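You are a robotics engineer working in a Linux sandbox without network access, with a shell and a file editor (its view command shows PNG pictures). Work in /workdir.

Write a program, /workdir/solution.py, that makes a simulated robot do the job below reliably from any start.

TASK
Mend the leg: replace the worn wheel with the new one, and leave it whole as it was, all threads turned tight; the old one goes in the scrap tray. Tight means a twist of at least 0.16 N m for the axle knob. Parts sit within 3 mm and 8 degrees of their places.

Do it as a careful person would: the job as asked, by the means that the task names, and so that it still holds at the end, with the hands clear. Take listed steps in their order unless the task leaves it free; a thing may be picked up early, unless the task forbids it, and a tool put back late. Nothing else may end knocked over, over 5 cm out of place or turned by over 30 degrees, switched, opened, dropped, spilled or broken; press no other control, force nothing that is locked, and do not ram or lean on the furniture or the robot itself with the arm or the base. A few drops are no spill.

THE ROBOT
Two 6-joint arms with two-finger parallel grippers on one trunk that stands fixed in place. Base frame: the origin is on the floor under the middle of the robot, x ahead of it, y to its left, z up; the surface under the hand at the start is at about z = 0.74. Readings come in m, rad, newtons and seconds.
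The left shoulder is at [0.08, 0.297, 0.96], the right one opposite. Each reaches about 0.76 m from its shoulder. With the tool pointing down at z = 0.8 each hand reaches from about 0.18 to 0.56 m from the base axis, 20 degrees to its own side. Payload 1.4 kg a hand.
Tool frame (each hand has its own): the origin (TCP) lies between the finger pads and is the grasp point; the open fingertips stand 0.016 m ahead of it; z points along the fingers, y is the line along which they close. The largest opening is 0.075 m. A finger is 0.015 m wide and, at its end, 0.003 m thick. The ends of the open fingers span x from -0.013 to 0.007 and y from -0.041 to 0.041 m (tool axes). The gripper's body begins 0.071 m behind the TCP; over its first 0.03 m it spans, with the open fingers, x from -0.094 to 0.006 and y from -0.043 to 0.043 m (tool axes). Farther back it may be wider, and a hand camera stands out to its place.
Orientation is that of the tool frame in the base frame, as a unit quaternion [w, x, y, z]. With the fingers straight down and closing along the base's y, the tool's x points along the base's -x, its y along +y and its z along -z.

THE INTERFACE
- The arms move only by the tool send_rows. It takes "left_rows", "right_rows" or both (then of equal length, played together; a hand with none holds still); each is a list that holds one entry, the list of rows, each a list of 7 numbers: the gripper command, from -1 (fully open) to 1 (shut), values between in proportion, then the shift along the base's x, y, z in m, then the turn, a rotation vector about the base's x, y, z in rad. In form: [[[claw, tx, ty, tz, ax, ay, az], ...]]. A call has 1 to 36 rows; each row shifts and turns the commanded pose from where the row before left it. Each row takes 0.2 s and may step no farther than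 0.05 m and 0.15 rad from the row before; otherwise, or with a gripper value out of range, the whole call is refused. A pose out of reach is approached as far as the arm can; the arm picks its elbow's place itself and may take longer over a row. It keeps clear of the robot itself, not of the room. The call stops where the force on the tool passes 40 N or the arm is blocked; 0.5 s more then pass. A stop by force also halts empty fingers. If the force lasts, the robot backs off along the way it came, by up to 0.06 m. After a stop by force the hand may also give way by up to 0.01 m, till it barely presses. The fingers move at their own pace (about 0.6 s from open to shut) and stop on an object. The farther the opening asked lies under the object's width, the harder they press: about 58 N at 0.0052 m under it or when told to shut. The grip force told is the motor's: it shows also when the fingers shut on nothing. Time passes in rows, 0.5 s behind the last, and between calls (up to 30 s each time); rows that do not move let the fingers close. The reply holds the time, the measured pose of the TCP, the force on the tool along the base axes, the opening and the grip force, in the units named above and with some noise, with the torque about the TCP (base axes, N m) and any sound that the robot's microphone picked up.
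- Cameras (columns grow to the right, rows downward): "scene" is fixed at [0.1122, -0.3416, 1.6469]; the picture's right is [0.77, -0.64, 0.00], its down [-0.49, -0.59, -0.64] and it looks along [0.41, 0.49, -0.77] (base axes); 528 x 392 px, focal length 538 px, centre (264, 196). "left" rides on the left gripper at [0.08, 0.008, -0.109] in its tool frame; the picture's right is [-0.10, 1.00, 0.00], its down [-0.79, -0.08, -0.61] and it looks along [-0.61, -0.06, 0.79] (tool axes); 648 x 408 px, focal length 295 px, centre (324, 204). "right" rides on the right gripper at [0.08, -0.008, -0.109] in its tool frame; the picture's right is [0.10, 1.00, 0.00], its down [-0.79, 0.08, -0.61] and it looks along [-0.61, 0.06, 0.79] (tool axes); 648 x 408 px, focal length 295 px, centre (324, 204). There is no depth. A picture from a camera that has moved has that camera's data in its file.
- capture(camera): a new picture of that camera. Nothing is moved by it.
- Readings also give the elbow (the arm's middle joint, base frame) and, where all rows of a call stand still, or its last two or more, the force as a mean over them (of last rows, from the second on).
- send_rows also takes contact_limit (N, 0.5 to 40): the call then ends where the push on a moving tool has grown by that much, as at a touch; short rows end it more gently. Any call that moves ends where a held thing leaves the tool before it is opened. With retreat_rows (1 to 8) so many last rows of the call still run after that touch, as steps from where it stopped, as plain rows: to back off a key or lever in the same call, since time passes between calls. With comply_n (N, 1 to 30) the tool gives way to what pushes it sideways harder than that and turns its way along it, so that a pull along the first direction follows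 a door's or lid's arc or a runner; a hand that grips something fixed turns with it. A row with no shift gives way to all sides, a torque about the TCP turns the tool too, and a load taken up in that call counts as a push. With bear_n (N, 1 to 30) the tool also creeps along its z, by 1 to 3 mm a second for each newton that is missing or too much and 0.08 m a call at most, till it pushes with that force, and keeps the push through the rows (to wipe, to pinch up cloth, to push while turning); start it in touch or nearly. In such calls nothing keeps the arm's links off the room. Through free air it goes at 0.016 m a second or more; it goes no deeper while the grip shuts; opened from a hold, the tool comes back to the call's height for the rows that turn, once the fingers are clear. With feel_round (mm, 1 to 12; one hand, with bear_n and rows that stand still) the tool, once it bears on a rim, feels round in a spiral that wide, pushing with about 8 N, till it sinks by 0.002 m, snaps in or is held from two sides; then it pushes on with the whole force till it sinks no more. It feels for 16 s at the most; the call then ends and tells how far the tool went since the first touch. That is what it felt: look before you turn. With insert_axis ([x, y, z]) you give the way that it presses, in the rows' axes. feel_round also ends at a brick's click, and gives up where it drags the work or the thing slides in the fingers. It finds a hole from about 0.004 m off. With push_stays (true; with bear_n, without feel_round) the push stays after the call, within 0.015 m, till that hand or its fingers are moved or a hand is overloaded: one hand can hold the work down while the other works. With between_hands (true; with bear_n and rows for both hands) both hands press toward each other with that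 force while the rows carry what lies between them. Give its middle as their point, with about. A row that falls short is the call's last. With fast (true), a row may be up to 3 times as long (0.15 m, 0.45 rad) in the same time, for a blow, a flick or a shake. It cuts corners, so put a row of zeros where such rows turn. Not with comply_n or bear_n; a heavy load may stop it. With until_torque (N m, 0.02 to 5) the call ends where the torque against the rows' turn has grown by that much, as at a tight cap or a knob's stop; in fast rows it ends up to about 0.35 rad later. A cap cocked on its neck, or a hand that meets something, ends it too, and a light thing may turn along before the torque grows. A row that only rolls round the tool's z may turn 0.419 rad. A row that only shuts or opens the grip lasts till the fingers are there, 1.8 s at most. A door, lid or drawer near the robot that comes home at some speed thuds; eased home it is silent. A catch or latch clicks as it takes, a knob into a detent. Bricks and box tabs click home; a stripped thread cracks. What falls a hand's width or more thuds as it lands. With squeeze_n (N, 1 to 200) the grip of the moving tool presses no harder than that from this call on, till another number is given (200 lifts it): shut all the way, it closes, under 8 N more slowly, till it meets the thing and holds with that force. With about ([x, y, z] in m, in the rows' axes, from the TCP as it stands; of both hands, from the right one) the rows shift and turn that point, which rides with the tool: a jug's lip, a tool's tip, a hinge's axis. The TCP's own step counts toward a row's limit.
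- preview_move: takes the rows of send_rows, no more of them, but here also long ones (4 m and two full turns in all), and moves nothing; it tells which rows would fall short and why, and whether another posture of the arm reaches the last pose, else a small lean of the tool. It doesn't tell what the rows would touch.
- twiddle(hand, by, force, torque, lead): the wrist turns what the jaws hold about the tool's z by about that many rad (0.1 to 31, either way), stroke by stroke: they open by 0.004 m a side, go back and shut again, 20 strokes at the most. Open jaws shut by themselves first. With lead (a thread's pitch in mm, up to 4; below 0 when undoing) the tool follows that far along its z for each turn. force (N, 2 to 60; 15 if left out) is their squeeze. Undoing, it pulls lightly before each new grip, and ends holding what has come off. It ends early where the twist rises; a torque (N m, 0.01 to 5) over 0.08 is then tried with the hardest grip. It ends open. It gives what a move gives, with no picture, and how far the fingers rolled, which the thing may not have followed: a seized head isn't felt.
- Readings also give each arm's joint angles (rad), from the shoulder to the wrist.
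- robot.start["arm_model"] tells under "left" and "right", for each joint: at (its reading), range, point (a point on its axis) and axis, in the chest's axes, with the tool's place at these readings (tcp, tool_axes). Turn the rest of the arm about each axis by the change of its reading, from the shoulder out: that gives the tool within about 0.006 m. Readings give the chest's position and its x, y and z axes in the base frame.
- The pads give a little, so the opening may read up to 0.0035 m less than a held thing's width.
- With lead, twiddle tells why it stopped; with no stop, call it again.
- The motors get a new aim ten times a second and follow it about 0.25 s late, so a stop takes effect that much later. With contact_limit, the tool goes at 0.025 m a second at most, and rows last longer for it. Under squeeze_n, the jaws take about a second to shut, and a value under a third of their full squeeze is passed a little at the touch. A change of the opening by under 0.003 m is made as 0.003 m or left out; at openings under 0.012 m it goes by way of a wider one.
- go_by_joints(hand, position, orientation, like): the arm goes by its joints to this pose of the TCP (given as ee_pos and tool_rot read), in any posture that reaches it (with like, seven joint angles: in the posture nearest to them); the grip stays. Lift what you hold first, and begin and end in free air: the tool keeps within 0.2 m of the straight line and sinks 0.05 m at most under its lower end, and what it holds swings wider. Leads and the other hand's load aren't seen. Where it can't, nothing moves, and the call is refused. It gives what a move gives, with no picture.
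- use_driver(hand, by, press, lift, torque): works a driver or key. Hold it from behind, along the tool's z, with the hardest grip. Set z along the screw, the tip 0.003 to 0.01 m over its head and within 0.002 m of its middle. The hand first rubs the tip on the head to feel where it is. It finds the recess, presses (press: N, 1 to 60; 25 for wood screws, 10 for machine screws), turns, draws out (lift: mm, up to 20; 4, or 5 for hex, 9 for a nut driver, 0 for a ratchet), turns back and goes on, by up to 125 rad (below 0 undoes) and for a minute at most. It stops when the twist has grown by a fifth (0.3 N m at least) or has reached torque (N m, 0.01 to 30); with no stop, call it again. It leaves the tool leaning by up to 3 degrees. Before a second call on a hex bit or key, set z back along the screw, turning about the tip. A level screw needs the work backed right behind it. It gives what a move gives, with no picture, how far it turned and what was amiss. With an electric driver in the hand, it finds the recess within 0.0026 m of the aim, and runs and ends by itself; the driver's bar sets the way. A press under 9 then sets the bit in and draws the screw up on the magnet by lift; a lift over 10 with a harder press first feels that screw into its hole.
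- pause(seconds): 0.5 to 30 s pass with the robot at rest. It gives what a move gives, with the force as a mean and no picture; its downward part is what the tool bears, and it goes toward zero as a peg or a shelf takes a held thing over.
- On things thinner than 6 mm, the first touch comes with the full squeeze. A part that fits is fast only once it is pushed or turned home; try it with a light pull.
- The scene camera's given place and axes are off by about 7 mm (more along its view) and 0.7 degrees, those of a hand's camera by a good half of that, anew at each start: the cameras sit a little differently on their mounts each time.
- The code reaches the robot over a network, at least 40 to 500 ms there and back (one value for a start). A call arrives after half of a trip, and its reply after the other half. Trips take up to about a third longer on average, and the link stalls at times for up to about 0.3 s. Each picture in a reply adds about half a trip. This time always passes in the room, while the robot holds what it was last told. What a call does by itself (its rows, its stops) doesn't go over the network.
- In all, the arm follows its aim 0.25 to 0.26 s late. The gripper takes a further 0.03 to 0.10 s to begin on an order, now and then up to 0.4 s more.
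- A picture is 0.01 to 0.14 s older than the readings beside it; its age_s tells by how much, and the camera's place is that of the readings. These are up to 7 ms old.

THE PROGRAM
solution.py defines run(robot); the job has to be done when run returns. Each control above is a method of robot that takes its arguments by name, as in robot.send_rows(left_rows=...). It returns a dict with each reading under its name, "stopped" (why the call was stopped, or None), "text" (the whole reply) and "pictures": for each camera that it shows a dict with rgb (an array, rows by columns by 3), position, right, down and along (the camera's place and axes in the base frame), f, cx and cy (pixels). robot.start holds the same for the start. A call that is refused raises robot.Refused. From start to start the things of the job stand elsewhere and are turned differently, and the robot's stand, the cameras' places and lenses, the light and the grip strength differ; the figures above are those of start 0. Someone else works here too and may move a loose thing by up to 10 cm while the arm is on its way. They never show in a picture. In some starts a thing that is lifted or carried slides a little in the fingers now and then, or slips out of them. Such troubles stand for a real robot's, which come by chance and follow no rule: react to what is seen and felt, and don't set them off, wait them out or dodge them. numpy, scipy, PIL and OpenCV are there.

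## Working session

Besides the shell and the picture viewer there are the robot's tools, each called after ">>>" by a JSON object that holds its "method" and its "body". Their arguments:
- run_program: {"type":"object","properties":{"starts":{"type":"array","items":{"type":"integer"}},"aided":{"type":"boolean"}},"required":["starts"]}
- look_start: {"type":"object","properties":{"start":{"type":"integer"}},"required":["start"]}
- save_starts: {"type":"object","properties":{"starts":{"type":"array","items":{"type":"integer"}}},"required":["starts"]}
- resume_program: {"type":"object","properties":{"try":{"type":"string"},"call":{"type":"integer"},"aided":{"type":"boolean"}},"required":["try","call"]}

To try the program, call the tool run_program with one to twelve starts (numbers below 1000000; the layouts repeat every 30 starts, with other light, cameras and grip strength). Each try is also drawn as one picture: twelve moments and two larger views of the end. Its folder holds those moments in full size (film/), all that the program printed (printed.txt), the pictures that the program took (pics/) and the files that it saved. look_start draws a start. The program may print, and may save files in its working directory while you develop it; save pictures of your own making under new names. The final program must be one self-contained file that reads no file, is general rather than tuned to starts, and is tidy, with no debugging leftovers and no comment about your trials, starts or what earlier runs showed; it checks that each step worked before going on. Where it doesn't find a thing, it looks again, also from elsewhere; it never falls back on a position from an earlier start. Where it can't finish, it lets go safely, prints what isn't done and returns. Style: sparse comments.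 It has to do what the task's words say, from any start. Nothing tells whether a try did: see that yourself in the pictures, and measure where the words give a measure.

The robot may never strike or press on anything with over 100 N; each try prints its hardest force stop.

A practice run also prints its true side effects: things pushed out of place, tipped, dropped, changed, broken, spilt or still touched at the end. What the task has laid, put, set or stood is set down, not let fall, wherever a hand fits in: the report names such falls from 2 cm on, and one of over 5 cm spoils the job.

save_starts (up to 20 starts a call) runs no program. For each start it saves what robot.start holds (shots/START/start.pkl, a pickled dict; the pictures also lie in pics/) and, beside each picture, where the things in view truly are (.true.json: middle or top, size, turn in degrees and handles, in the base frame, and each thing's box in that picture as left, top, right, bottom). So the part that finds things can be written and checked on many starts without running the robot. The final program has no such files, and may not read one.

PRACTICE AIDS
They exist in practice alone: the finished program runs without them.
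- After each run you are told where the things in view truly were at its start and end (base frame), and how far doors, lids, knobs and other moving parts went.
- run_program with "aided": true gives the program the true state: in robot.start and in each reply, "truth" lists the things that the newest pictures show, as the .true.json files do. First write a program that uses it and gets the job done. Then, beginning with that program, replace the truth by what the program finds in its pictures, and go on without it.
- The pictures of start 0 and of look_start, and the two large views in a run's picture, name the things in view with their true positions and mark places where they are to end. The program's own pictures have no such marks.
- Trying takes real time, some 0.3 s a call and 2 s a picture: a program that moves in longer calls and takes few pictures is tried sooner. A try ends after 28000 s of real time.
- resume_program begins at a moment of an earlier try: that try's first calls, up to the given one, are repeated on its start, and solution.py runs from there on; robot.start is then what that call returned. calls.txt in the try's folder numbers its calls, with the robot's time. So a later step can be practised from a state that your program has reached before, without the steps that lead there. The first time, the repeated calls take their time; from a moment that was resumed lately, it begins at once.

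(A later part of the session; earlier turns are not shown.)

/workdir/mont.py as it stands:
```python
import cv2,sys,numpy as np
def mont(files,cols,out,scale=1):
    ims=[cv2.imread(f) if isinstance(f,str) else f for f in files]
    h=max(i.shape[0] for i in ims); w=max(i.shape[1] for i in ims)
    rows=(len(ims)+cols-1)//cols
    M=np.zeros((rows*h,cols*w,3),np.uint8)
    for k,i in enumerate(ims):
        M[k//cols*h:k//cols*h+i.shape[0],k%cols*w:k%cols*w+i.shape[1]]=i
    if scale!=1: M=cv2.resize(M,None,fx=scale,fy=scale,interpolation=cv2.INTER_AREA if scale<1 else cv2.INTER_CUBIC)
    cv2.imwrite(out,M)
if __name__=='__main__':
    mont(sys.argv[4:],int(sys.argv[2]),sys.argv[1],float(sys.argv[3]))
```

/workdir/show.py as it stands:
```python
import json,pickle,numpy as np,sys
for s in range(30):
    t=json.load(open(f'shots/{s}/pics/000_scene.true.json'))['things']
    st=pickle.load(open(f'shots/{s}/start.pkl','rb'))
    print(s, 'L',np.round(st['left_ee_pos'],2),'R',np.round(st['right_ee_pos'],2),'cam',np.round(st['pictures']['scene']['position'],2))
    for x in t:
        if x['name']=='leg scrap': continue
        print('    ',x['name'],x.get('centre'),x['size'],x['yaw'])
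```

View /workdir/v/a.png

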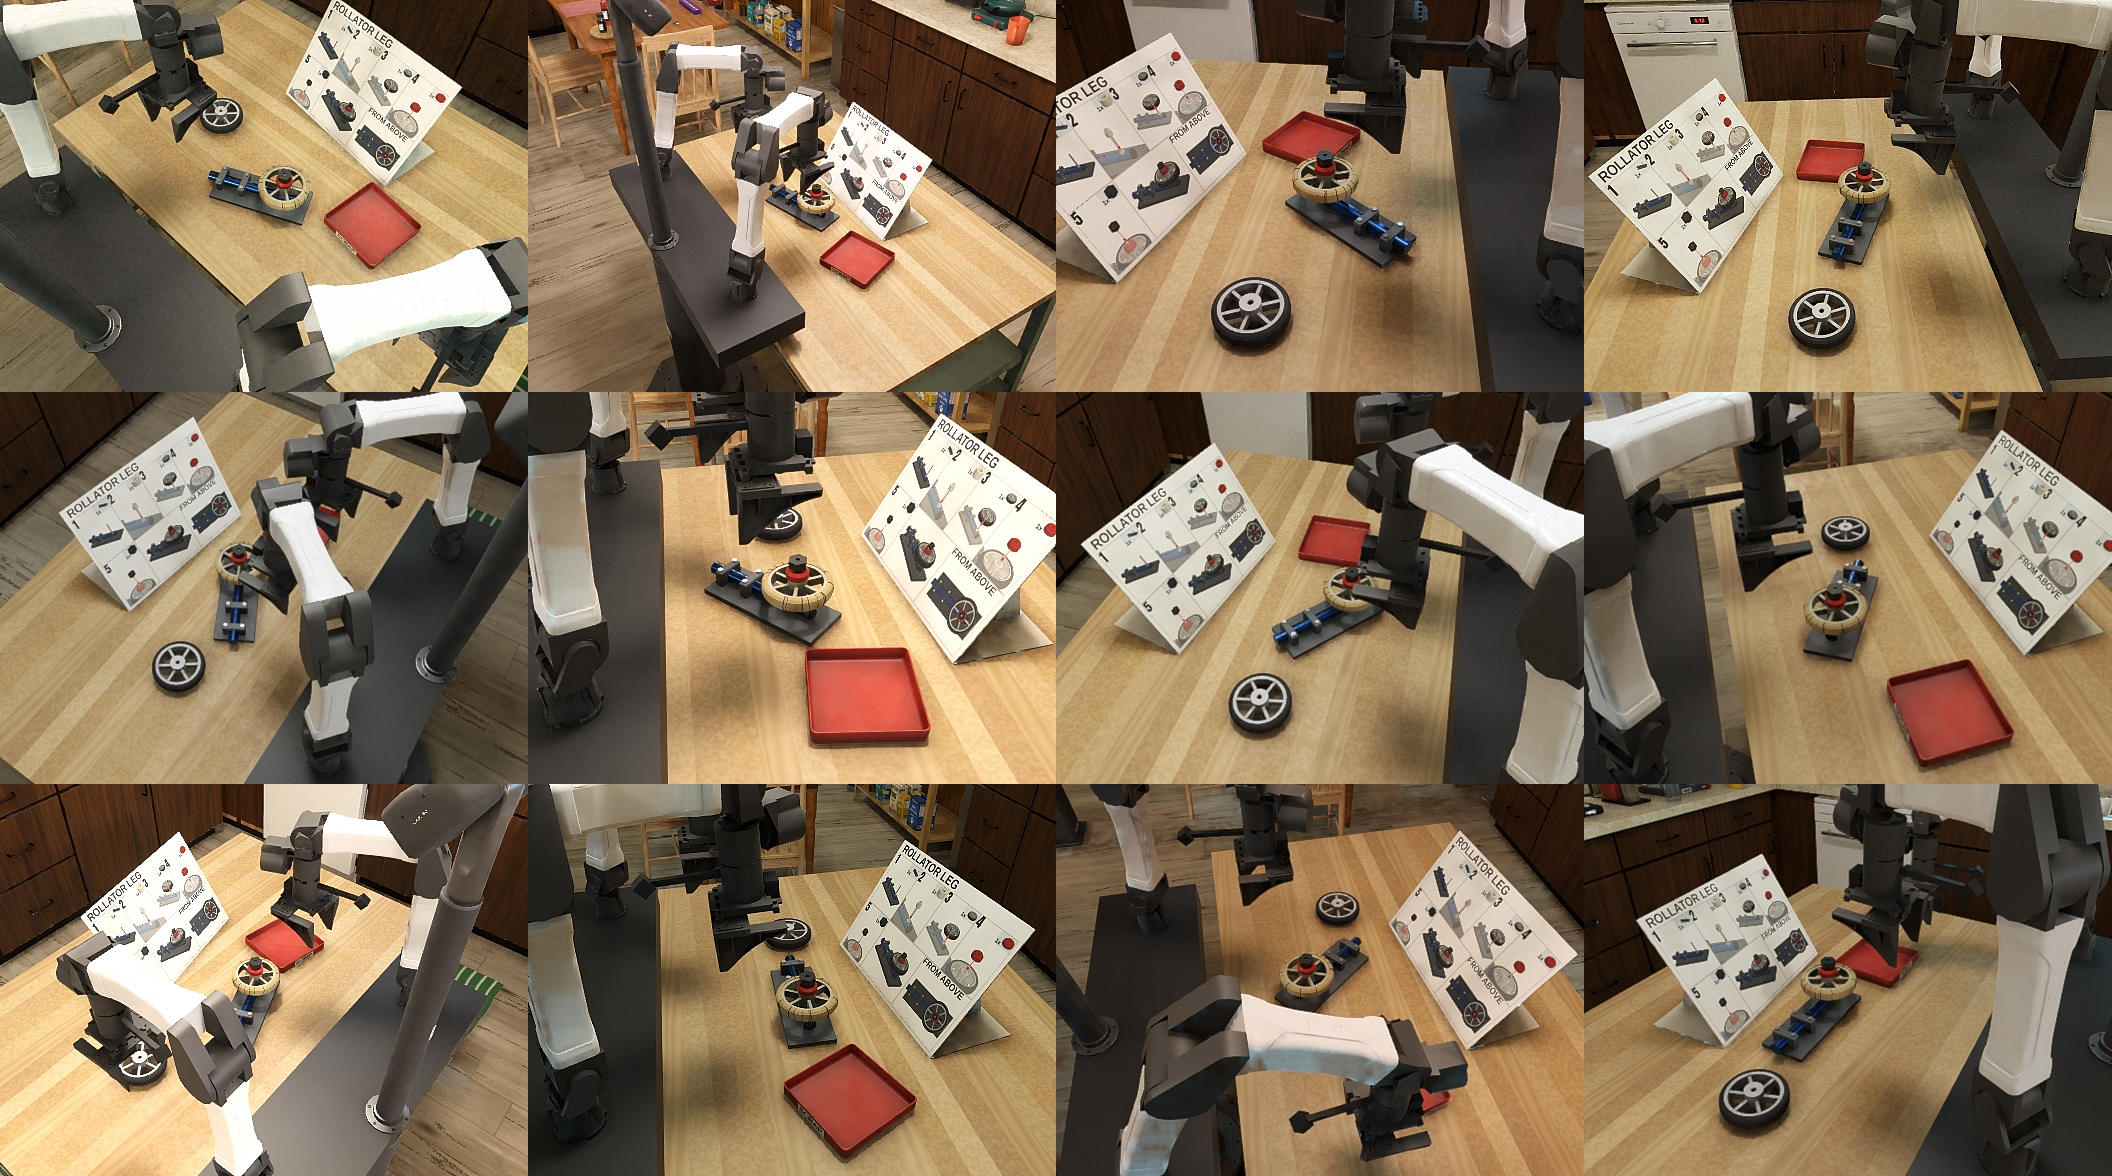

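View /workdir/v/b.png

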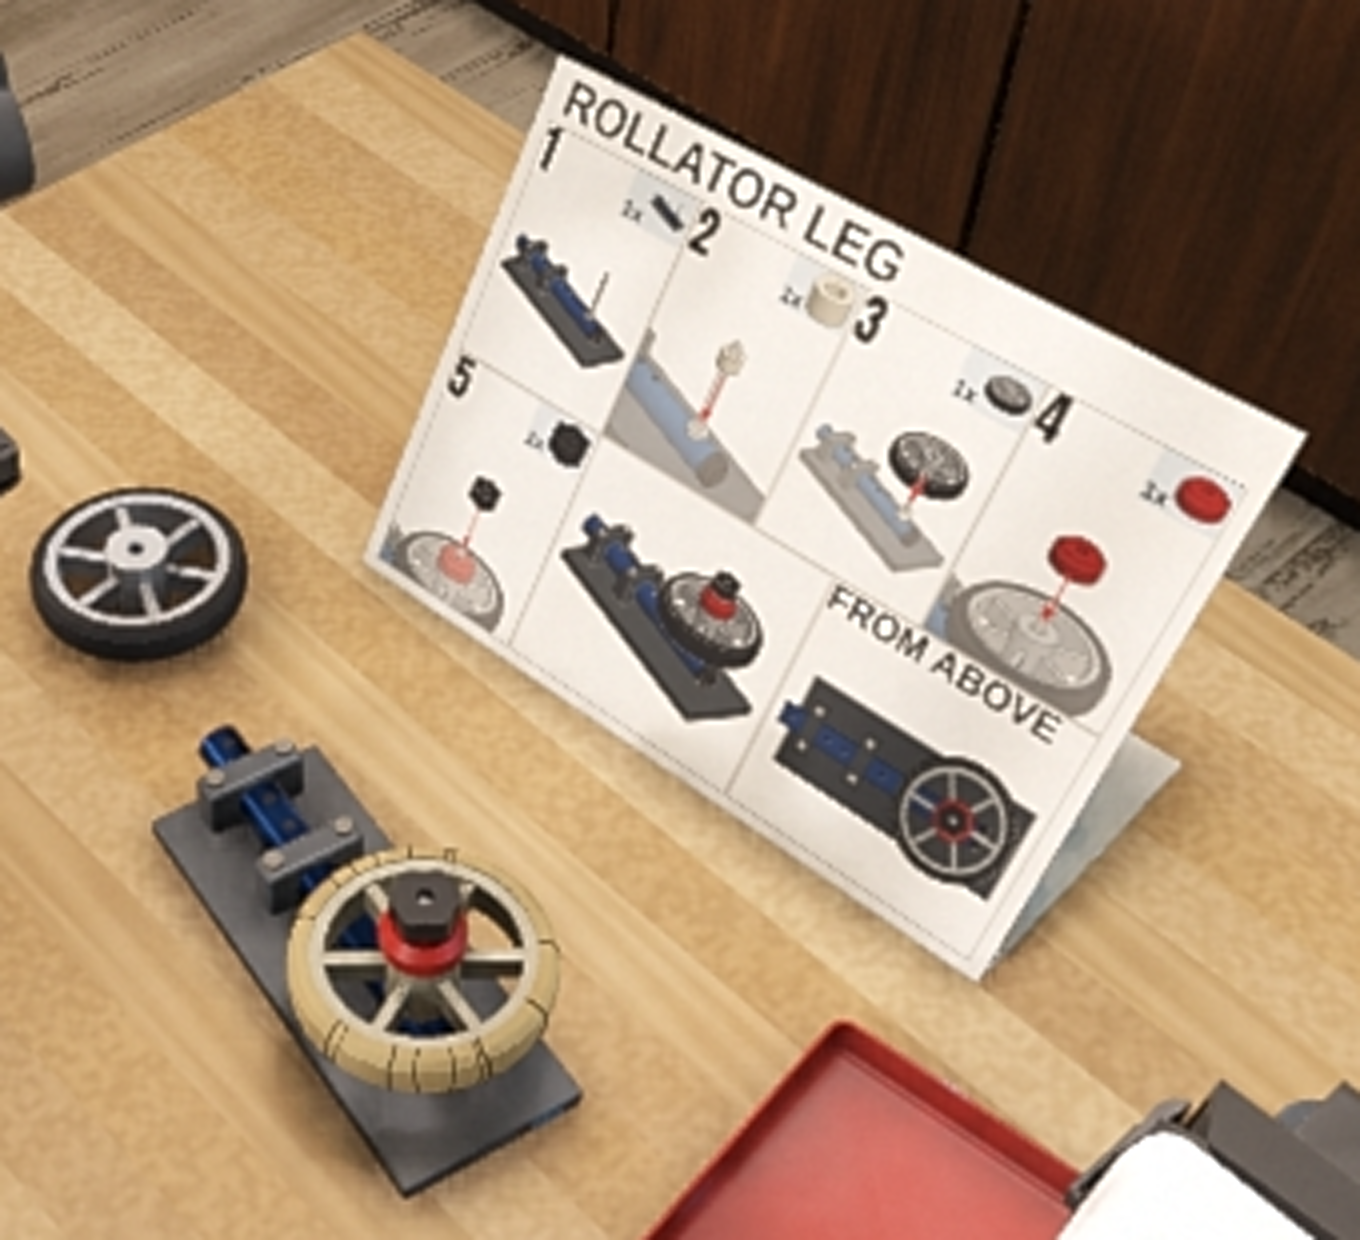

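```bash
cd /workdir
cat > solution.py <<'E'
import numpy as np, pickle
from scipy.spatial.transform import Rotation as Rot
def rot(q): return Rot.from_quat([q[1],q[2],q[3],q[0]])
DOWN=Rot.from_matrix(np.diag([-1.,1,-1]))
def run(robot):
    st=dict(robot.start); log=[]
    T={t['name']:t for t in st['truth']} if isinstance(st['truth'],list) else st['truth']
    print(type(st['truth']), list(T))
    def move(h,p,R,g=-1,show=False):
        d=np.array(p)-st[h+'_ee_pos']; w=(R*rot(st[h+'_tool_rot']).inv()).as_rotvec()
        n=int(max(np.linalg.norm(d)/0.03,np.linalg.norm(w)/0.12,1))+1
        r=robot.send_rows(**{h+'_rows':[[[g,*(d/n),*(w/n)]]*n]})
        st.update(r)
        if show: print(r['text'], list(r['pictures']), list(r))
        print(h,np.round(p,4),np.round(np.array(r[h+'_ee_pos'])-p,4),np.round(np.degrees((rot(r[h+'_tool_rot'])*R.inv()).as_rotvec()),2),r['stopped'],r[h+'_force'],r['time_s'])
    def cap(h):
        r=robot.capture(camera=h); log.append(r); return r
    k=np.array(T['axle knob']['centre']); w=np.array(T['new wheel']['centre'])
    Z=lambda a:Rot.from_euler('z',a,degrees=True)
    move('left',[w[0]-0.04,w[1],0.92],DOWN,show=True); print(cap('left')['text'])
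    move('left',[w[0]-0.0,w[1],0.83],DOWN); cap('left')
    move('left',[w[0]-0.0,w[1],0.80],DOWN); cap('left')
    move('left',[w[0]-0.06,w[1],0.80],DOWN); cap('left')
    move('left',[0.35,0.3,0.95],DOWN); cap('left')
    move('right',[0.35,-0.2,0.98],DOWN); cap('right')
    move('right',[k[0]-0.06,k[1],0.98],DOWN); cap('right')
    move('right',[k[0],k[1],0.98],DOWN); cap('right')
    move('right',[k[0],k[1],0.93],DOWN); cap('right')
    move('right',[k[0],k[1],0.90],DOWN); cap('right')
    move('right',[k[0],k[1],0.90],DOWN); cap('right')
    move('right',[k[0],k[1],0.90],Z(45)*DOWN); cap('right')
    move('right',[k[0],k[1],0.90],Z(90)*DOWN); cap('right')
    move('right',[k[0],k[1],0.90],Z(-45)*DOWN); cap('right')
    move('right',[k[0],k[1],0.92],DOWN,g=1); cap('right')
    cap('scene')
    pickle.dump(log,open('log.pkl','wb'))
E
```

```text
(no output)
```

>>> {"method": "run_program", "body": {"starts": [4], "aided": true}}

```text
start 4: the program ran to its end; ended at 28 s after 31 calls; force stops 0; side effects: none; picture: runs/003_start4/film.png
truly, at the start (base frame, m): clamped rollator leg middle [0.43, 0.009, 0.803], turned -111.0 degrees; new wheel middle [0.511, 0.272, 0.76], turned -104.0 degrees; hub cover middle [0.406, -0.054, 0.844], turned -111.0 degrees; axle knob middle [0.406, -0.054, 0.862], turned -111.0 degrees; worn wheel middle [0.406, -0.054, 0.817], turned -111.0 degrees; leg scrap top [0.479, -0.248, 0.744], turned -101.0 degrees; scrap tray middle [0.479, -0.248, 0.754], turned -101.0 degrees
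truly, at the end (base frame, m): clamped rollator leg middle [0.43, 0.009, 0.803], turned -111.0 degrees; new wheel middle [0.511, 0.272, 0.76], turned -104.0 degrees; hub cover middle [0.406, -0.054, 0.844], turned -111.0 degrees; axle knob middle [0.406, -0.054, 0.862], turned -111.0 degrees; worn wheel middle [0.406, -0.054, 0.817], turned -111.0 degrees; leg scrap top [0.479, -0.248, 0.744], turned -101.0 degrees; scrap tray middle [0.479, -0.248, 0.754], turned -101.0 degrees; rollator leg leaflet middle [0.775, -0.039, 0.873], turned -110.0 degrees
force: 0.2
left_joint angles: [0.063, 0.763, 0.0, 1.007, 1.379, 1.574, 0.061]
left_elbow: [0.262, 0.2869, 1.151]
right_ee_pos: [0.2496, -0.1101, 1.0273]
right_tool_rot: [-0.001, -0.001, 1.0, 0.002]
right_force: [-0.6, 0.8, -0.7]
right_moment: [0.01, -0.01, -0.02]
right_width: 0.0749
right_gripper_force: 0.0
right_joint angles: [0.681, 0.124, 0.0, 1.504, 1.511, 1.567, 0.681]
right_elbow: [0.1009, -0.2669, 1.222]
left joints allow a turn about the tool's z of: [2.094, -2.094]
chest position: [0.0, 0.0001, 0.9601]
chest axes: [[1.0, 0.0, 0.0], [0.0, 1.0, 0.0], [0.0, 0.0, 1.0]] [] ['stopped', 'text', 'time_s', 'left_ee_pos', 'left_tool_rot', 'left_force', 'left_moment', 'left_width', 'left_gripper_force', 'left_joint angles', 'left_elbow', 'right_ee_pos', 'right_tool_rot', 'right_force', 'right_moment', 'right_width', 'right_gripper_force', 'right_joint angles', 'right_elbow', "left joints allow a turn about the tool's z of", 'chest position', 'chest axes', 'truth', 'pictures']
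left [0.471 0.272 0.92 ] [-0.0033  0.0002  0.0017] [ 0.23  0.34 -0.11] None [-4.7, 0.2, -1.6] 2.2
taken
left [0.511 0.272 0.83 ] [ 0.0003 -0.0013 -0.0008] [-0.23 -0.23 -0.11] None [-5.5, 0.2, -0.7] 3.9
left [0.511 0.272 0.8  ] [ 0.0037 -0.0003  0.0019] [-0.23 -0.57 -0.11] None [0.2, 0.1, 1.6] 5.0
left [0.451 0.272 0.8  ] [ 0.0023  0.001  -0.0044] [0.34 0.69 0.23] None [3.6, 0.7, -0.5] 6.4
left [0.35 0.3  0.95] [-0.0018  0.0021 -0.0007] [-0.11  0.11  0.23] None [0.5, 1.0, 0.2] 8.5
right [ 0.35 -0.2   0.98] [-0.0031 -0.0008 -0.0002] [-0.11  0.    0.  ] None [-3.4, -0.1, -1.3] 10.4
right [ 0.346 -0.054  0.98 ] [-0.0007  0.0035  0.0014] [ 0.23 -0.11  0.23] None [-2.6, -2.1, -1.6] 12.1
right [ 0.406 -0.054  0.98 ] [-0.0388  0.0019  0.0007] [ 0.34 -0.23 -0.23] None [-0.8, -0.5, -0.5] 13.2
right [ 0.406 -0.054  0.93 ] [-0.0008 -0.002   0.0013] [-0.23 -0.11  0.23] None [-4.2, -3.4, -1.5] 14.6
right [ 0.406 -0.054  0.9  ] [0.0012 0.0007 0.001 ] [ 0.11 -0.11  0.  ] None [3.8, 2.7, 0.6] 15.7
right [ 0.406 -0.054  0.9  ] [-0.0018 -0.0009 -0.0053] [-0.23  0.57  0.  ] None [2.1, 0.6, -0.1] 16.9
right [ 0.406 -0.054  0.9  ] [ 0.0028 -0.0021  0.0004] [ 0.24 -0.27 -0.48] None [2.0, 0.1, 0.3] 19.0
right [ 0.406 -0.054  0.9  ] [-0.0026  0.     -0.0001] [-0.41  0.57  0.32] None [-1.2, -1.1, -0.2] 21.1
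right [ 0.406 -0.054  0.9  ] [-0.0001  0.002  -0.0005] [-0.7   0.41  0.33] None [-2.6, -0.9, -0.5] 25.9
right [ 0.406 -0.054  0.92 ] [ 0.0016 -0.0019  0.0022] [ 0.23 -0.23 -0.69] None [-3.7, -2.3, -1.1] 28.0
```

```bash
cd /workdir; ls runs/003_start4 runs/003_start4/pics | head -60; cat runs/003_start4/calls.txt | head -12; cd runs/003_start4/pics; python3 ../../../mont.py ../../../v/a.png 3 1 $(ls *.png | tail -16 | head -15)
```

```text
runs/003_start4:
calls.txt
film
film.png
log.pkl
pics
printed.txt
solution.py

runs/003_start4/pics:
000_left.json
000_left.png
000_right.json
000_right.png
000_scene.json
000_scene.png
002_left.json
002_left.png
004_left.json
004_left.png
007_left.json
007_left.png
009_left.json
009_left.png
011_left.json
011_left.png
014_right.json
014_right.png
016_right.json
016_right.png
018_right.json
018_right.png
020_right.json
020_right.png
023_right.json
023_right.png
025_right.json
025_right.png
027_right.json
027_right.png
030_right.json
030_right.png
032_right.json
032_right.png
035_right.json
035_right.png
036_scene.json
036_scene.png
1 2.2 s send_rows
2 2.3 s capture
3 3.9 s send_rows
4 4.0 s capture
5 5.0 s send_rows
6 5.1 s capture
7 6.4 s send_rows
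8 6.5 s capture
9 8.5 s send_rows
10 8.7 s capture
11 10.4 s send_rows
12 10.4 s capture
```

View /workdir/v/a.png

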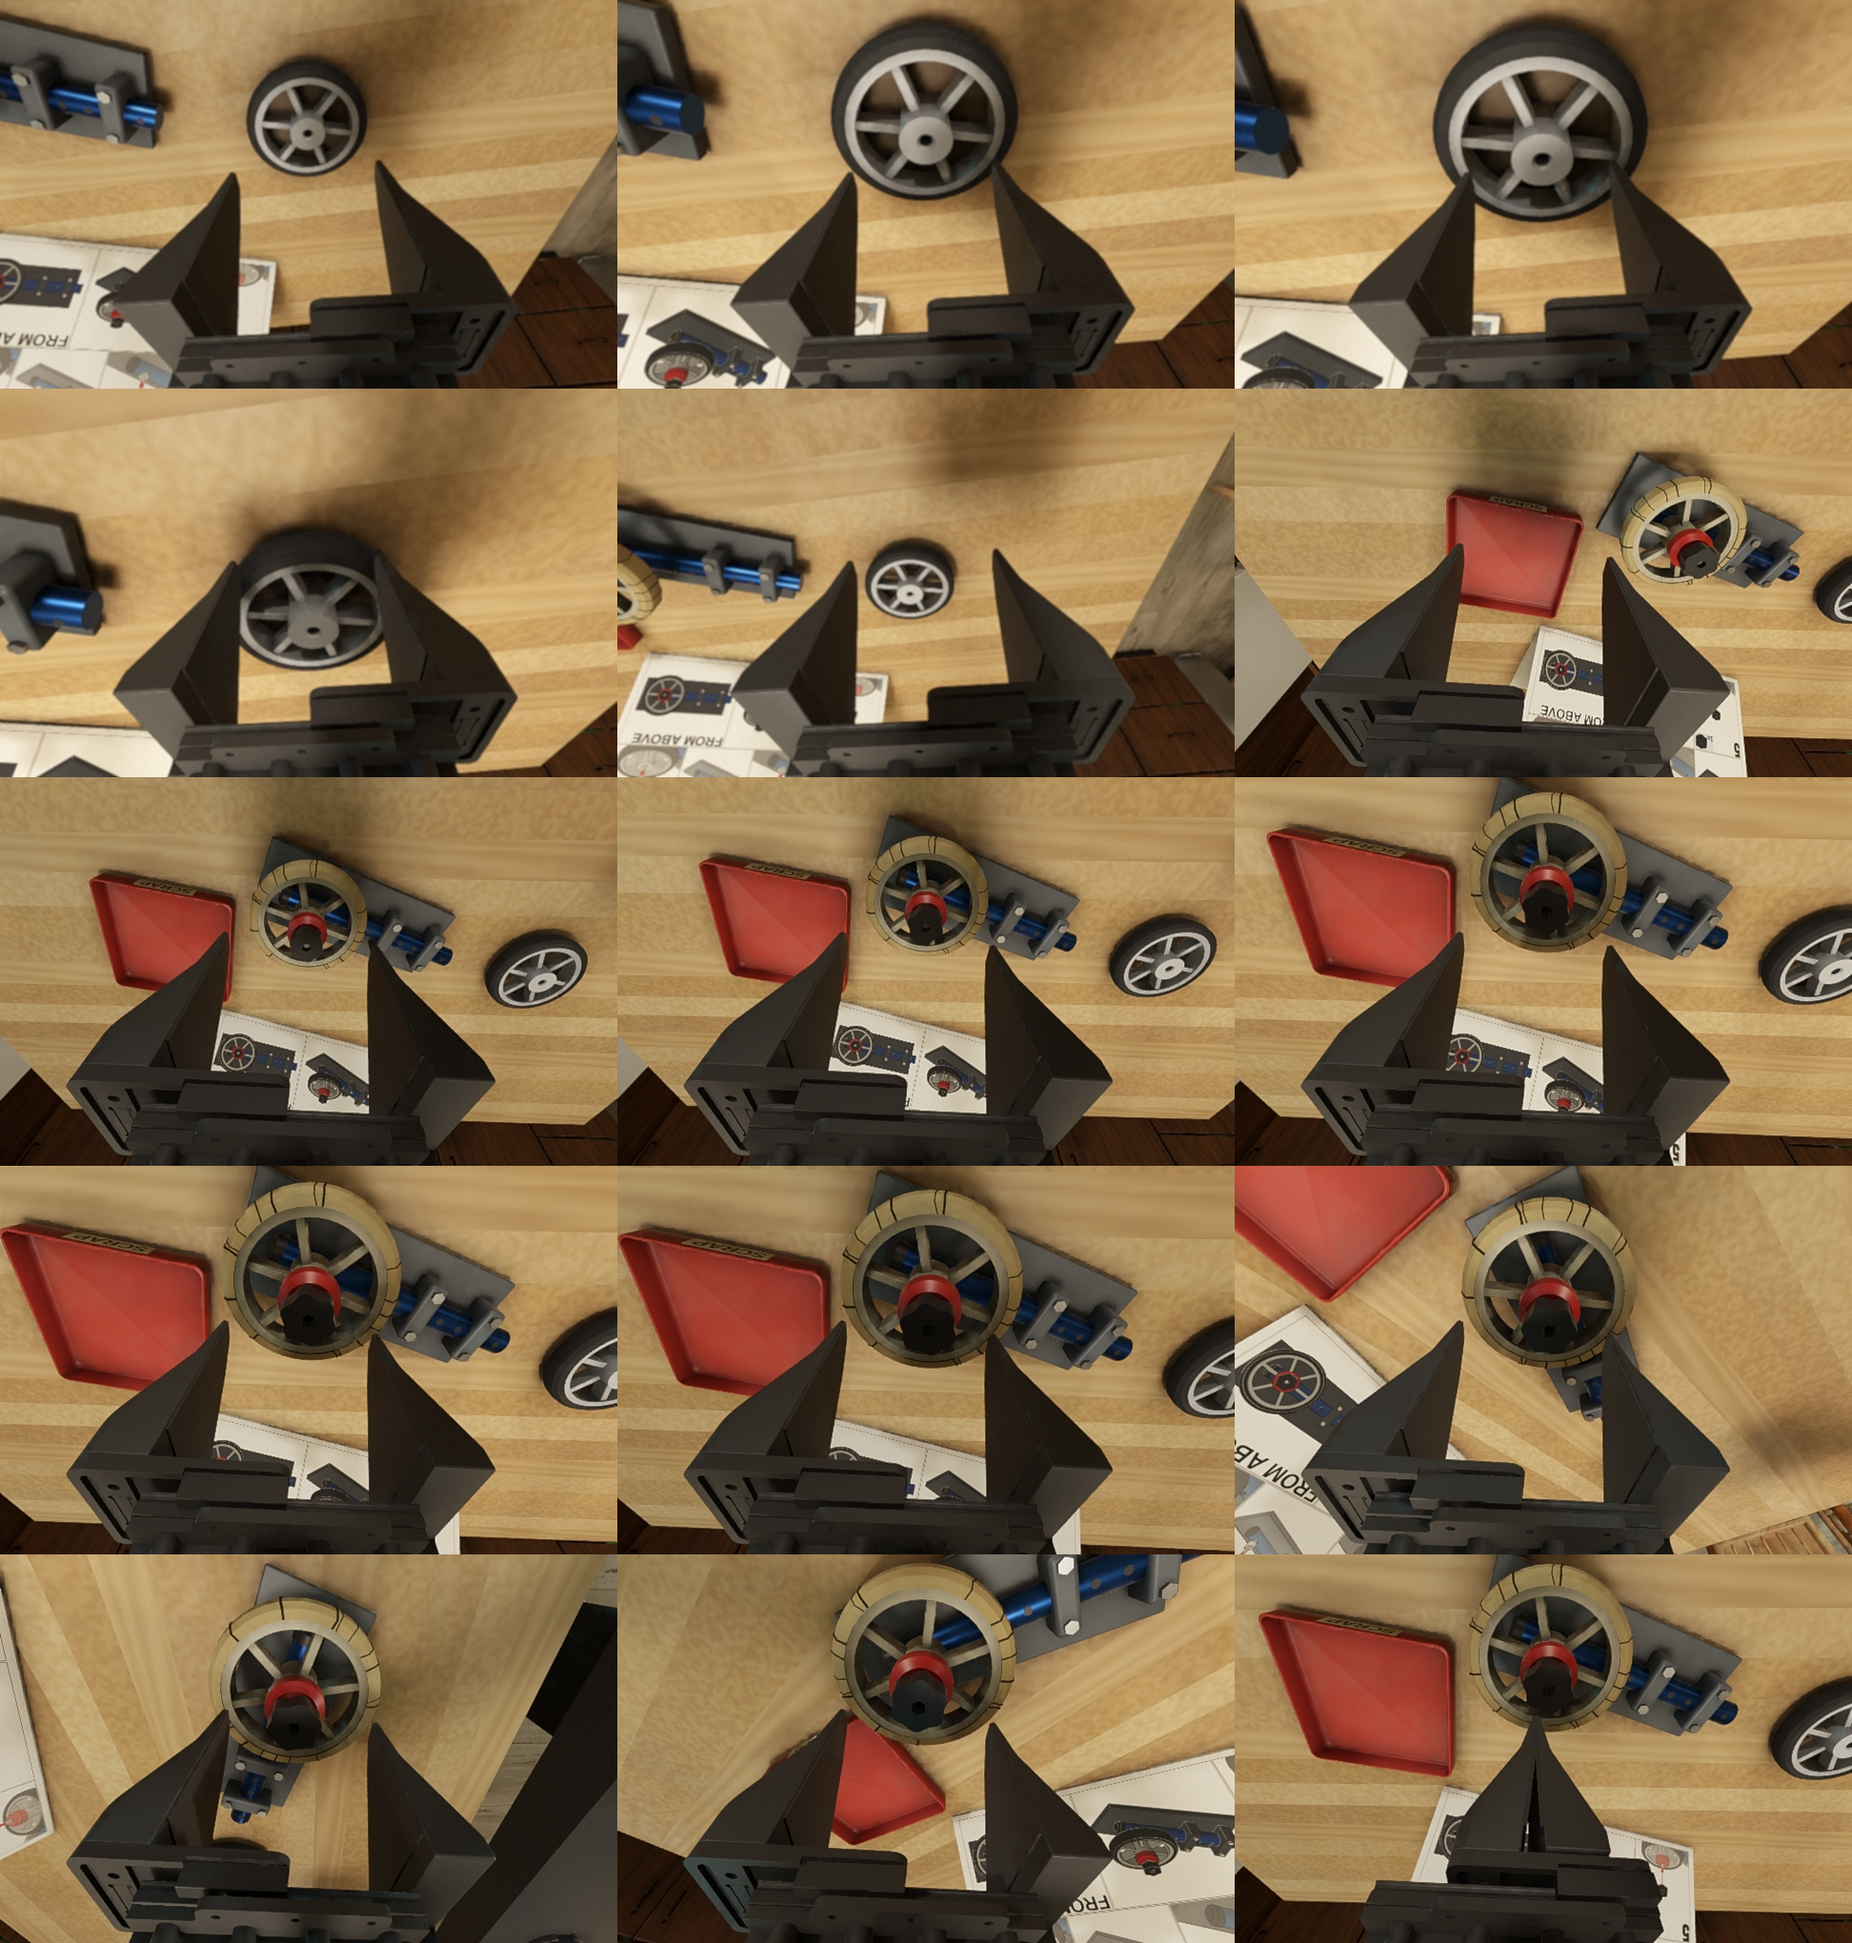

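```bash
cd /workdir; python3 -c "
import cv2,numpy as np
from mont import mont
def c(f,x,y,s=120,g=0.6):
    i=cv2.imread('runs/003_start4/pics/'+f)[max(y-s,0):max(y-s,0)+2*s,x-s:x+s]
    i=((i/255.)**g*255).astype(np.uint8)
    return cv2.resize(i,(720,720),interpolation=cv2.INTER_CUBIC)
mont([c('007_left.png',320,130),c('032_right.png',320,130),c('030_right.png',310,150,60),c('025_right.png',325,140,60)],2,'v/a.png')"
```

```text
(no output)
```

View /workdir/v/a.png

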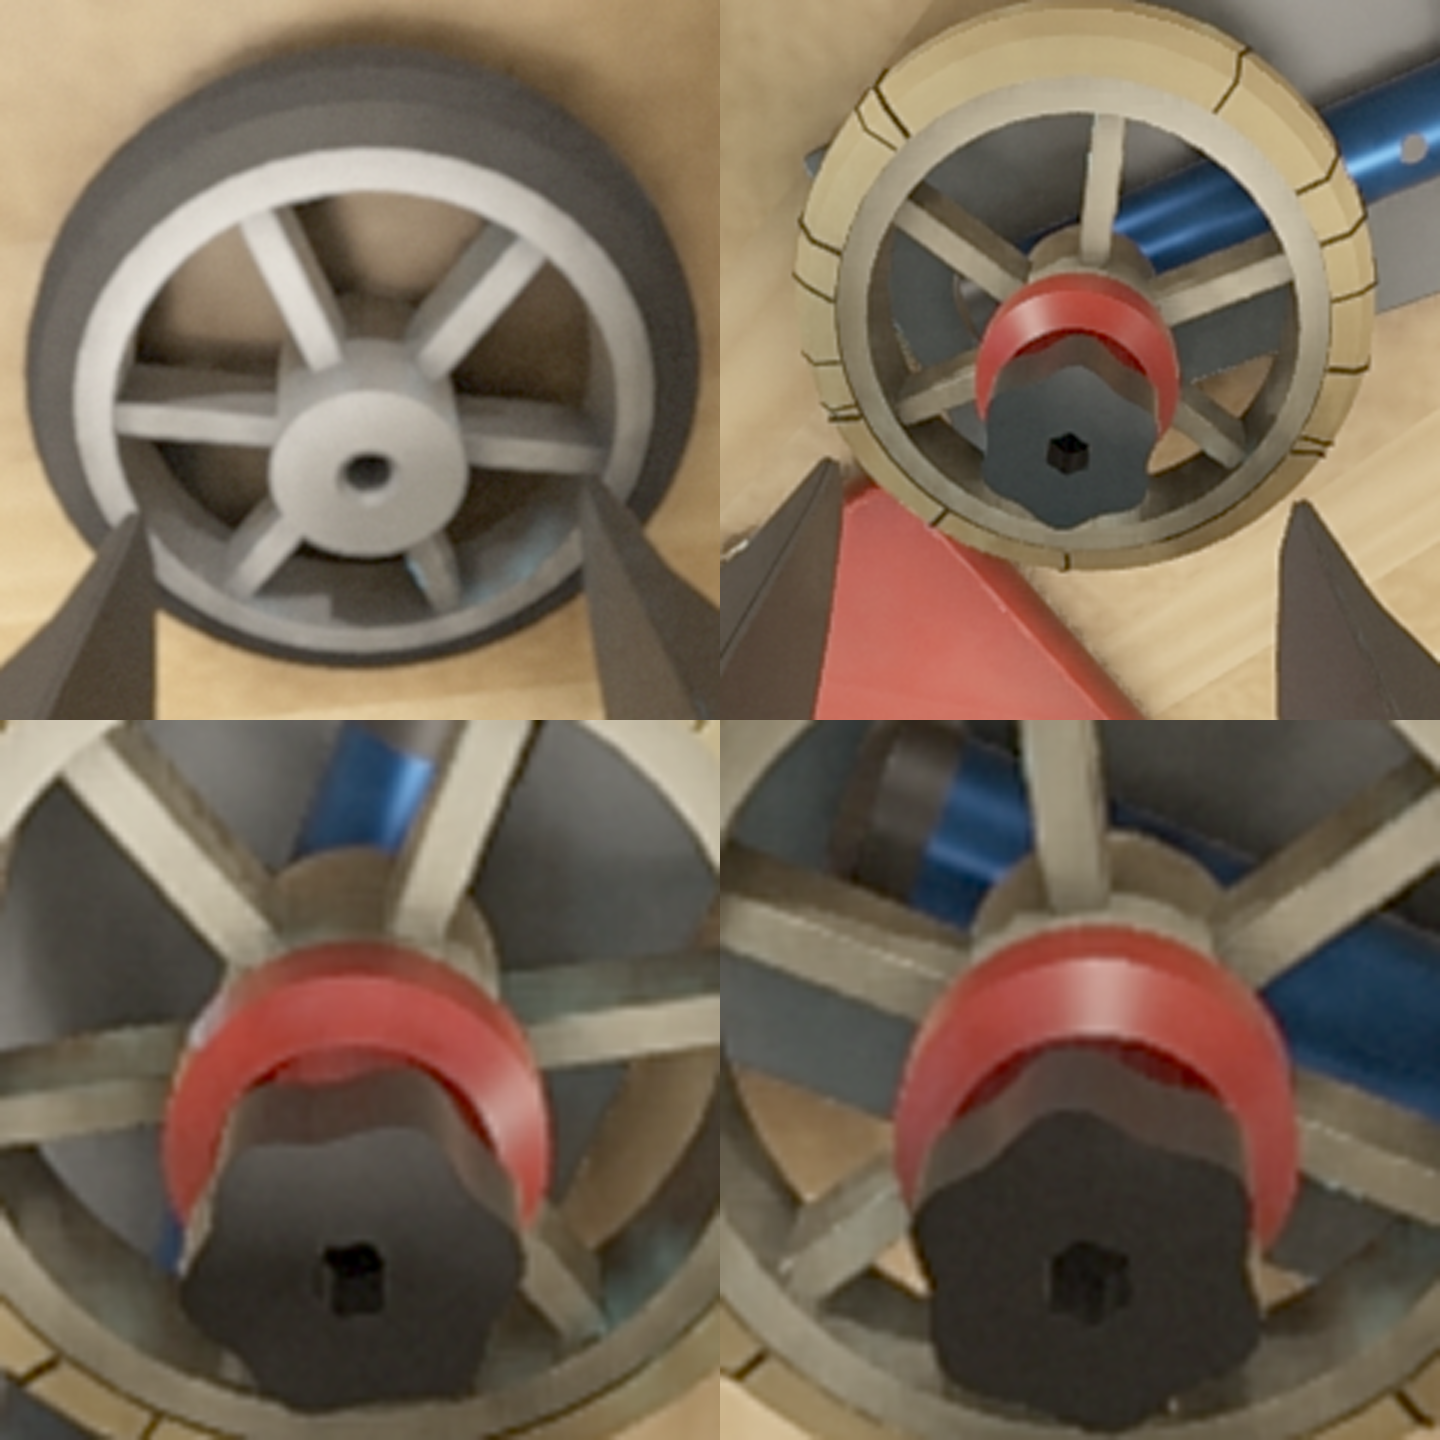

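```bash
cd /workdir
cat > kin.py <<'E'
import numpy as np,pickle
from scipy.spatial.transform import Rotation as Rot
from scipy.optimize import least_squares
J=[0,1,3,4,5,6]
class Kin:
    def __init__(s,m,chest):
        s.at=np.array(m['at'])[J]; s.rng=np.array(m['range'])[J]; s.pt=np.array(m['point'])[J]+chest
        a=np.array(m['axis'])[J]; s.ax=a/np.linalg.norm(a,axis=1)[:,None]
        s.p=np.array(m['tcp'])+chest; s.R=Rot.from_matrix(np.array(m['tool_axes']).T).as_matrix()
    def fk(s,q):
        R=np.eye(3);t=np.zeros(3);P=[];A=[]
        for i in range(6):
            P.append(R@s.pt[i]+t);A.append(R@s.ax[i])
            r=Rot.from_rotvec(s.ax[i]*(q[i]-s.at[i])).as_matrix()
            t=t+R@(s.pt[i]-r@s.pt[i]);R=R@r
        p=R@s.p+t;P=np.array(P);A=np.array(A)
        return p,R@s.R,np.r_[np.cross(A,p-P).T,A.T],P
    def ik(s,p,R,q=None):
        q=np.array([0,.6,1.3,1.1,1.57,0.]) if q is None else q.copy()
        for _ in range(60):
            pp,RR,Jm,_=s.fk(q)
            e=np.r_[p-pp,Rot.from_matrix(R@RR.T).as_rotvec()]
            if np.abs(e).max()<1e-5:break
            d=Jm.T@np.linalg.solve(Jm@Jm.T+1e-5*np.eye(6),e)
            q=np.clip(q+d*min(1,.3/np.abs(d).max()),s.rng[:,0],s.rng[:,1])
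        return q,np.linalg.norm(e[:3])+.1*np.linalg.norm(e[3:])
DOWN=np.diag([-1.,1,-1])
def Rz(a):return Rot.from_euler('z',a,degrees=True).as_matrix()
def Ry(a):return Rot.from_euler('y',a,degrees=True).as_matrix()
if __name__=='__main__':
    import json
    for s in range(30):
        st=pickle.load(open(f'shots/{s}/start.pkl','rb'))
        T={t['name']:t for t in json.load(open(f'shots/{s}/pics/000_scene.true.json'))['things']}
        k=np.array(T['axle knob']['centre']); w=np.array(T['new wheel']['centre'])
        out=f'{s:2d} {k[:2]}'
        for h,sy in (('left',.3),('right',-.3)):
            K=Kin(st['arm_model'][h],np.array(st['chest position']))
            az=np.degrees(np.arctan2(k[1]-sy,k[0]-.06))
            def mt(p,az):
                for t in range(0,60,2):
                    if K.ik(p,Rz(az)@Ry(-t)@DOWN)[1]<5e-4:return t
            out+=f' | {h} d={np.hypot(k[0]-.06,k[1]-sy):.3f} tilt@.87 {mt(k+[0,0,.01],az)} @.93 {mt(k+[0,0,.07],az)}'
            if h=='left': out+=f' wheel d={np.hypot(w[0]-.06,w[1]-sy):.3f} {mt(w+[0,0,.02],0)}'
        print(out)
E
python3 kin.py
```

```text
 0 [0.48  0.055] | left d=0.486 tilt@.87 6 @.93 10 wheel d=0.512 6 | right d=0.550 tilt@.87 20 @.93 24
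 1 [ 0.456 -0.03 ] | left d=0.515 tilt@.87 12 @.93 18 wheel d=0.486 0 | right d=0.479 tilt@.87 4 @.93 10
 2 [ 0.463 -0.028] | left d=0.520 tilt@.87 14 @.93 18 wheel d=0.361 0 | right d=0.486 tilt@.87 6 @.93 10
 3 [ 0.413 -0.003] | left d=0.465 tilt@.87 0 @.93 6 wheel d=0.436 0 | right d=0.461 tilt@.87 0 @.93 6
 4 [ 0.406 -0.054] | left d=0.495 tilt@.87 8 @.93 12 wheel d=0.452 0 | right d=0.425 tilt@.87 0 @.93 0
 5 [ 0.475 -0.02 ] | left d=0.524 tilt@.87 14 @.93 20 wheel d=0.394 0 | right d=0.501 tilt@.87 8 @.93 14
 6 [ 0.392 -0.053] | left d=0.485 tilt@.87 4 @.93 10 wheel d=0.348 0 | right d=0.414 tilt@.87 0 @.93 0
 7 [ 0.4   -0.124] | left d=0.543 tilt@.87 18 @.93 24 wheel d=0.474 0 | right d=0.383 tilt@.87 0 @.93 0
 8 [ 0.408 -0.031] | left d=0.480 tilt@.87 4 @.93 10 wheel d=0.463 0 | right d=0.440 tilt@.87 0 @.93 2
 9 [ 0.429 -0.16 ] | left d=0.590 tilt@.87 28 @.93 34 wheel d=0.449 0 | right d=0.395 tilt@.87 0 @.93 0
10 [ 0.451 -0.06 ] | left d=0.531 tilt@.87 16 @.93 20 wheel d=0.425 0 | right d=0.459 tilt@.87 0 @.93 6
11 [0.393 0.099] | left d=0.389 tilt@.87 0 @.93 0 wheel d=0.478 0 | right d=0.520 tilt@.87 14 @.93 18
12 [0.517 0.015] | left d=0.539 tilt@.87 18 @.93 22 wheel d=0.416 0 | right d=0.555 tilt@.87 22 @.93 26
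13 [ 0.478 -0.083] | left d=0.567 tilt@.87 24 @.93 28 wheel d=0.513 6 | right d=0.471 tilt@.87 2 @.93 8
14 [ 0.454 -0.024] | left d=0.510 tilt@.87 10 @.93 16 wheel d=0.434 0 | right d=0.481 tilt@.87 4 @.93 10
15 [ 0.469 -0.034] | left d=0.528 tilt@.87 16 @.93 20 wheel d=0.387 0 | right d=0.488 tilt@.87 6 @.93 12
16 [ 0.331 -0.045] | left d=0.439 tilt@.87 0 @.93 2 wheel d=0.376 0 | right d=0.372 tilt@.87 0 @.93 0
17 [ 0.477 -0.037] | left d=0.536 tilt@.87 16 @.93 22 wheel d=0.492 2 | right d=0.493 tilt@.87 6 @.93 12
18 [0.514 0.06 ] | left d=0.514 tilt@.87 12 @.93 16 wheel d=0.458 0 | right d=0.579 tilt@.87 26 @.93 32
19 [ 0.41  -0.065] | left d=0.506 tilt@.87 10 @.93 16 wheel d=0.410 0 | right d=0.422 tilt@.87 0 @.93 0
20 [ 0.464 -0.079] | left d=0.554 tilt@.87 20 @.93 26 wheel d=0.501 4 | right d=0.460 tilt@.87 0 @.93 6
21 [ 0.49  -0.095] | left d=0.584 tilt@.87 28 @.93 32 wheel d=0.451 0 | right d=0.476 tilt@.87 4 @.93 8
22 [ 0.436 -0.143] | left d=0.581 tilt@.87 28 @.93 32 wheel d=0.488 0 | right d=0.407 tilt@.87 0 @.93 0
23 [0.418 0.069] | left d=0.426 tilt@.87 0 @.93 0 wheel d=0.430 0 | right d=0.514 tilt@.87 12 @.93 18
24 [ 0.46  -0.145] | left d=0.598 tilt@.87 30 @.93 36 wheel d=0.467 0 | right d=0.429 tilt@.87 0 @.93 0
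25 [ 0.424 -0.045] | left d=0.502 tilt@.87 8 @.93 14 wheel d=0.472 0 | right d=0.444 tilt@.87 0 @.93 4
26 [0.483 0.08 ] | left d=0.477 tilt@.87 4 @.93 10 wheel d=0.501 4 | right d=0.569 tilt@.87 24 @.93 30
27 [ 0.429 -0.047] | left d=0.507 tilt@.87 10 @.93 16 wheel d=0.412 0 | right d=0.447 tilt@.87 0 @.93 4
28 [ 0.488 -0.047] | left d=0.551 tilt@.87 20 @.93 26 wheel d=0.444 0 | right d=0.497 tilt@.87 8 @.93 14
29 [0.517 0.05 ] | left d=0.521 tilt@.87 14 @.93 18 wheel d=0.497 2 | right d=0.576 tilt@.87 26 @.93 30
```

```bash
cd /workdir
cat > solution.py <<'E'
import numpy as np, pickle
from scipy.spatial.transform import Rotation as Rot
def rot(q): return Rot.from_quat([q[1],q[2],q[3],q[0]])
DOWN=Rot.from_matrix(np.diag([-1.,1,-1]))
Z=lambda a:Rot.from_euler('z',a,degrees=True)
Y=lambda a:Rot.from_euler('y',a,degrees=True)
np.set_printoptions(suppress=True,linewidth=200)
def run(robot):
    st=dict(robot.start); log=[]
    T={t['name']:t for t in st['truth']}
    G={'left':-1,'right':-1}
    def rows(h,rs,**k):
        r=robot.send_rows(**{h+'_rows':[[list(map(float,x)) for x in rs]]},**k); st.update(r); return r
    def move(h,p,R,v=0.03,**k):
        d=np.array(p)-st[h+'_ee_pos']; w=(R*rot(st[h+'_tool_rot']).inv()).as_rotvec()
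        n=int(max(np.linalg.norm(d)/v,np.linalg.norm(w)/0.12,1))+1
        r=rows(h,[[G[h],*(d/n),*(w/n)]]*n,**k)
        print(h,np.round(p,4),np.round(1e3*(np.array(r[h+'_ee_pos'])-p),1),np.round(np.degrees((rot(r[h+'_tool_rot'])*R.inv()).as_rotvec()),2),r['stopped'],r[h+'_force'],r[h+'_width'])
    def cap(h):
        r=robot.capture(camera=h); log.append(r); return r
    k=np.array(T['axle knob']['centre']); w=np.array(T['new wheel']['centre'])
    move('right',[k[0],k[1],0.92],DOWN)
    for d in [(0,0,0)]*3+[(1,0,0)]*5+[(-1,0,0)]*8+[(0,0,1)]*5+[(0,0,-1)]*8+[(0,1,0)]*5+[(0,-1,0)]*5:
        p0=np.array(st['right_ee_pos'])
        r=rows('right',[[-1,*(np.array(d)*1e-3),0,0,0]])
        print(d,np.round(1e3*(r['right_ee_pos']-p0),1),r['right_force'])
    move('left',k+[0,0.15,0.06],Z(-80)*Y(-45)*DOWN); cap('left')
    move('right',[k[0],k[1],0.90],DOWN); cap('right')
    move('right',[k[0],k[1],0.872],DOWN,v=.01); cap('right'); cap('left')
    for i in range(4):
        r=robot.twiddle(hand='right',by=-25,force=20,lead=-1.0); st.update(r)
        print(r['text'] if i==0 else [r['stopped'],{k:v for k,v in r.items() if k.startswith('right') or k[:4] not in('left','text','trut','pict','ches')}])
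        print([t for t in r['truth'] if 'knob' in t['name']])
        cap('right'); cap('left')
        if r['right_width']<0.034 : break
    pickle.dump(log,open('log.pkl','wb'))
E
```

```text
(no output)
```

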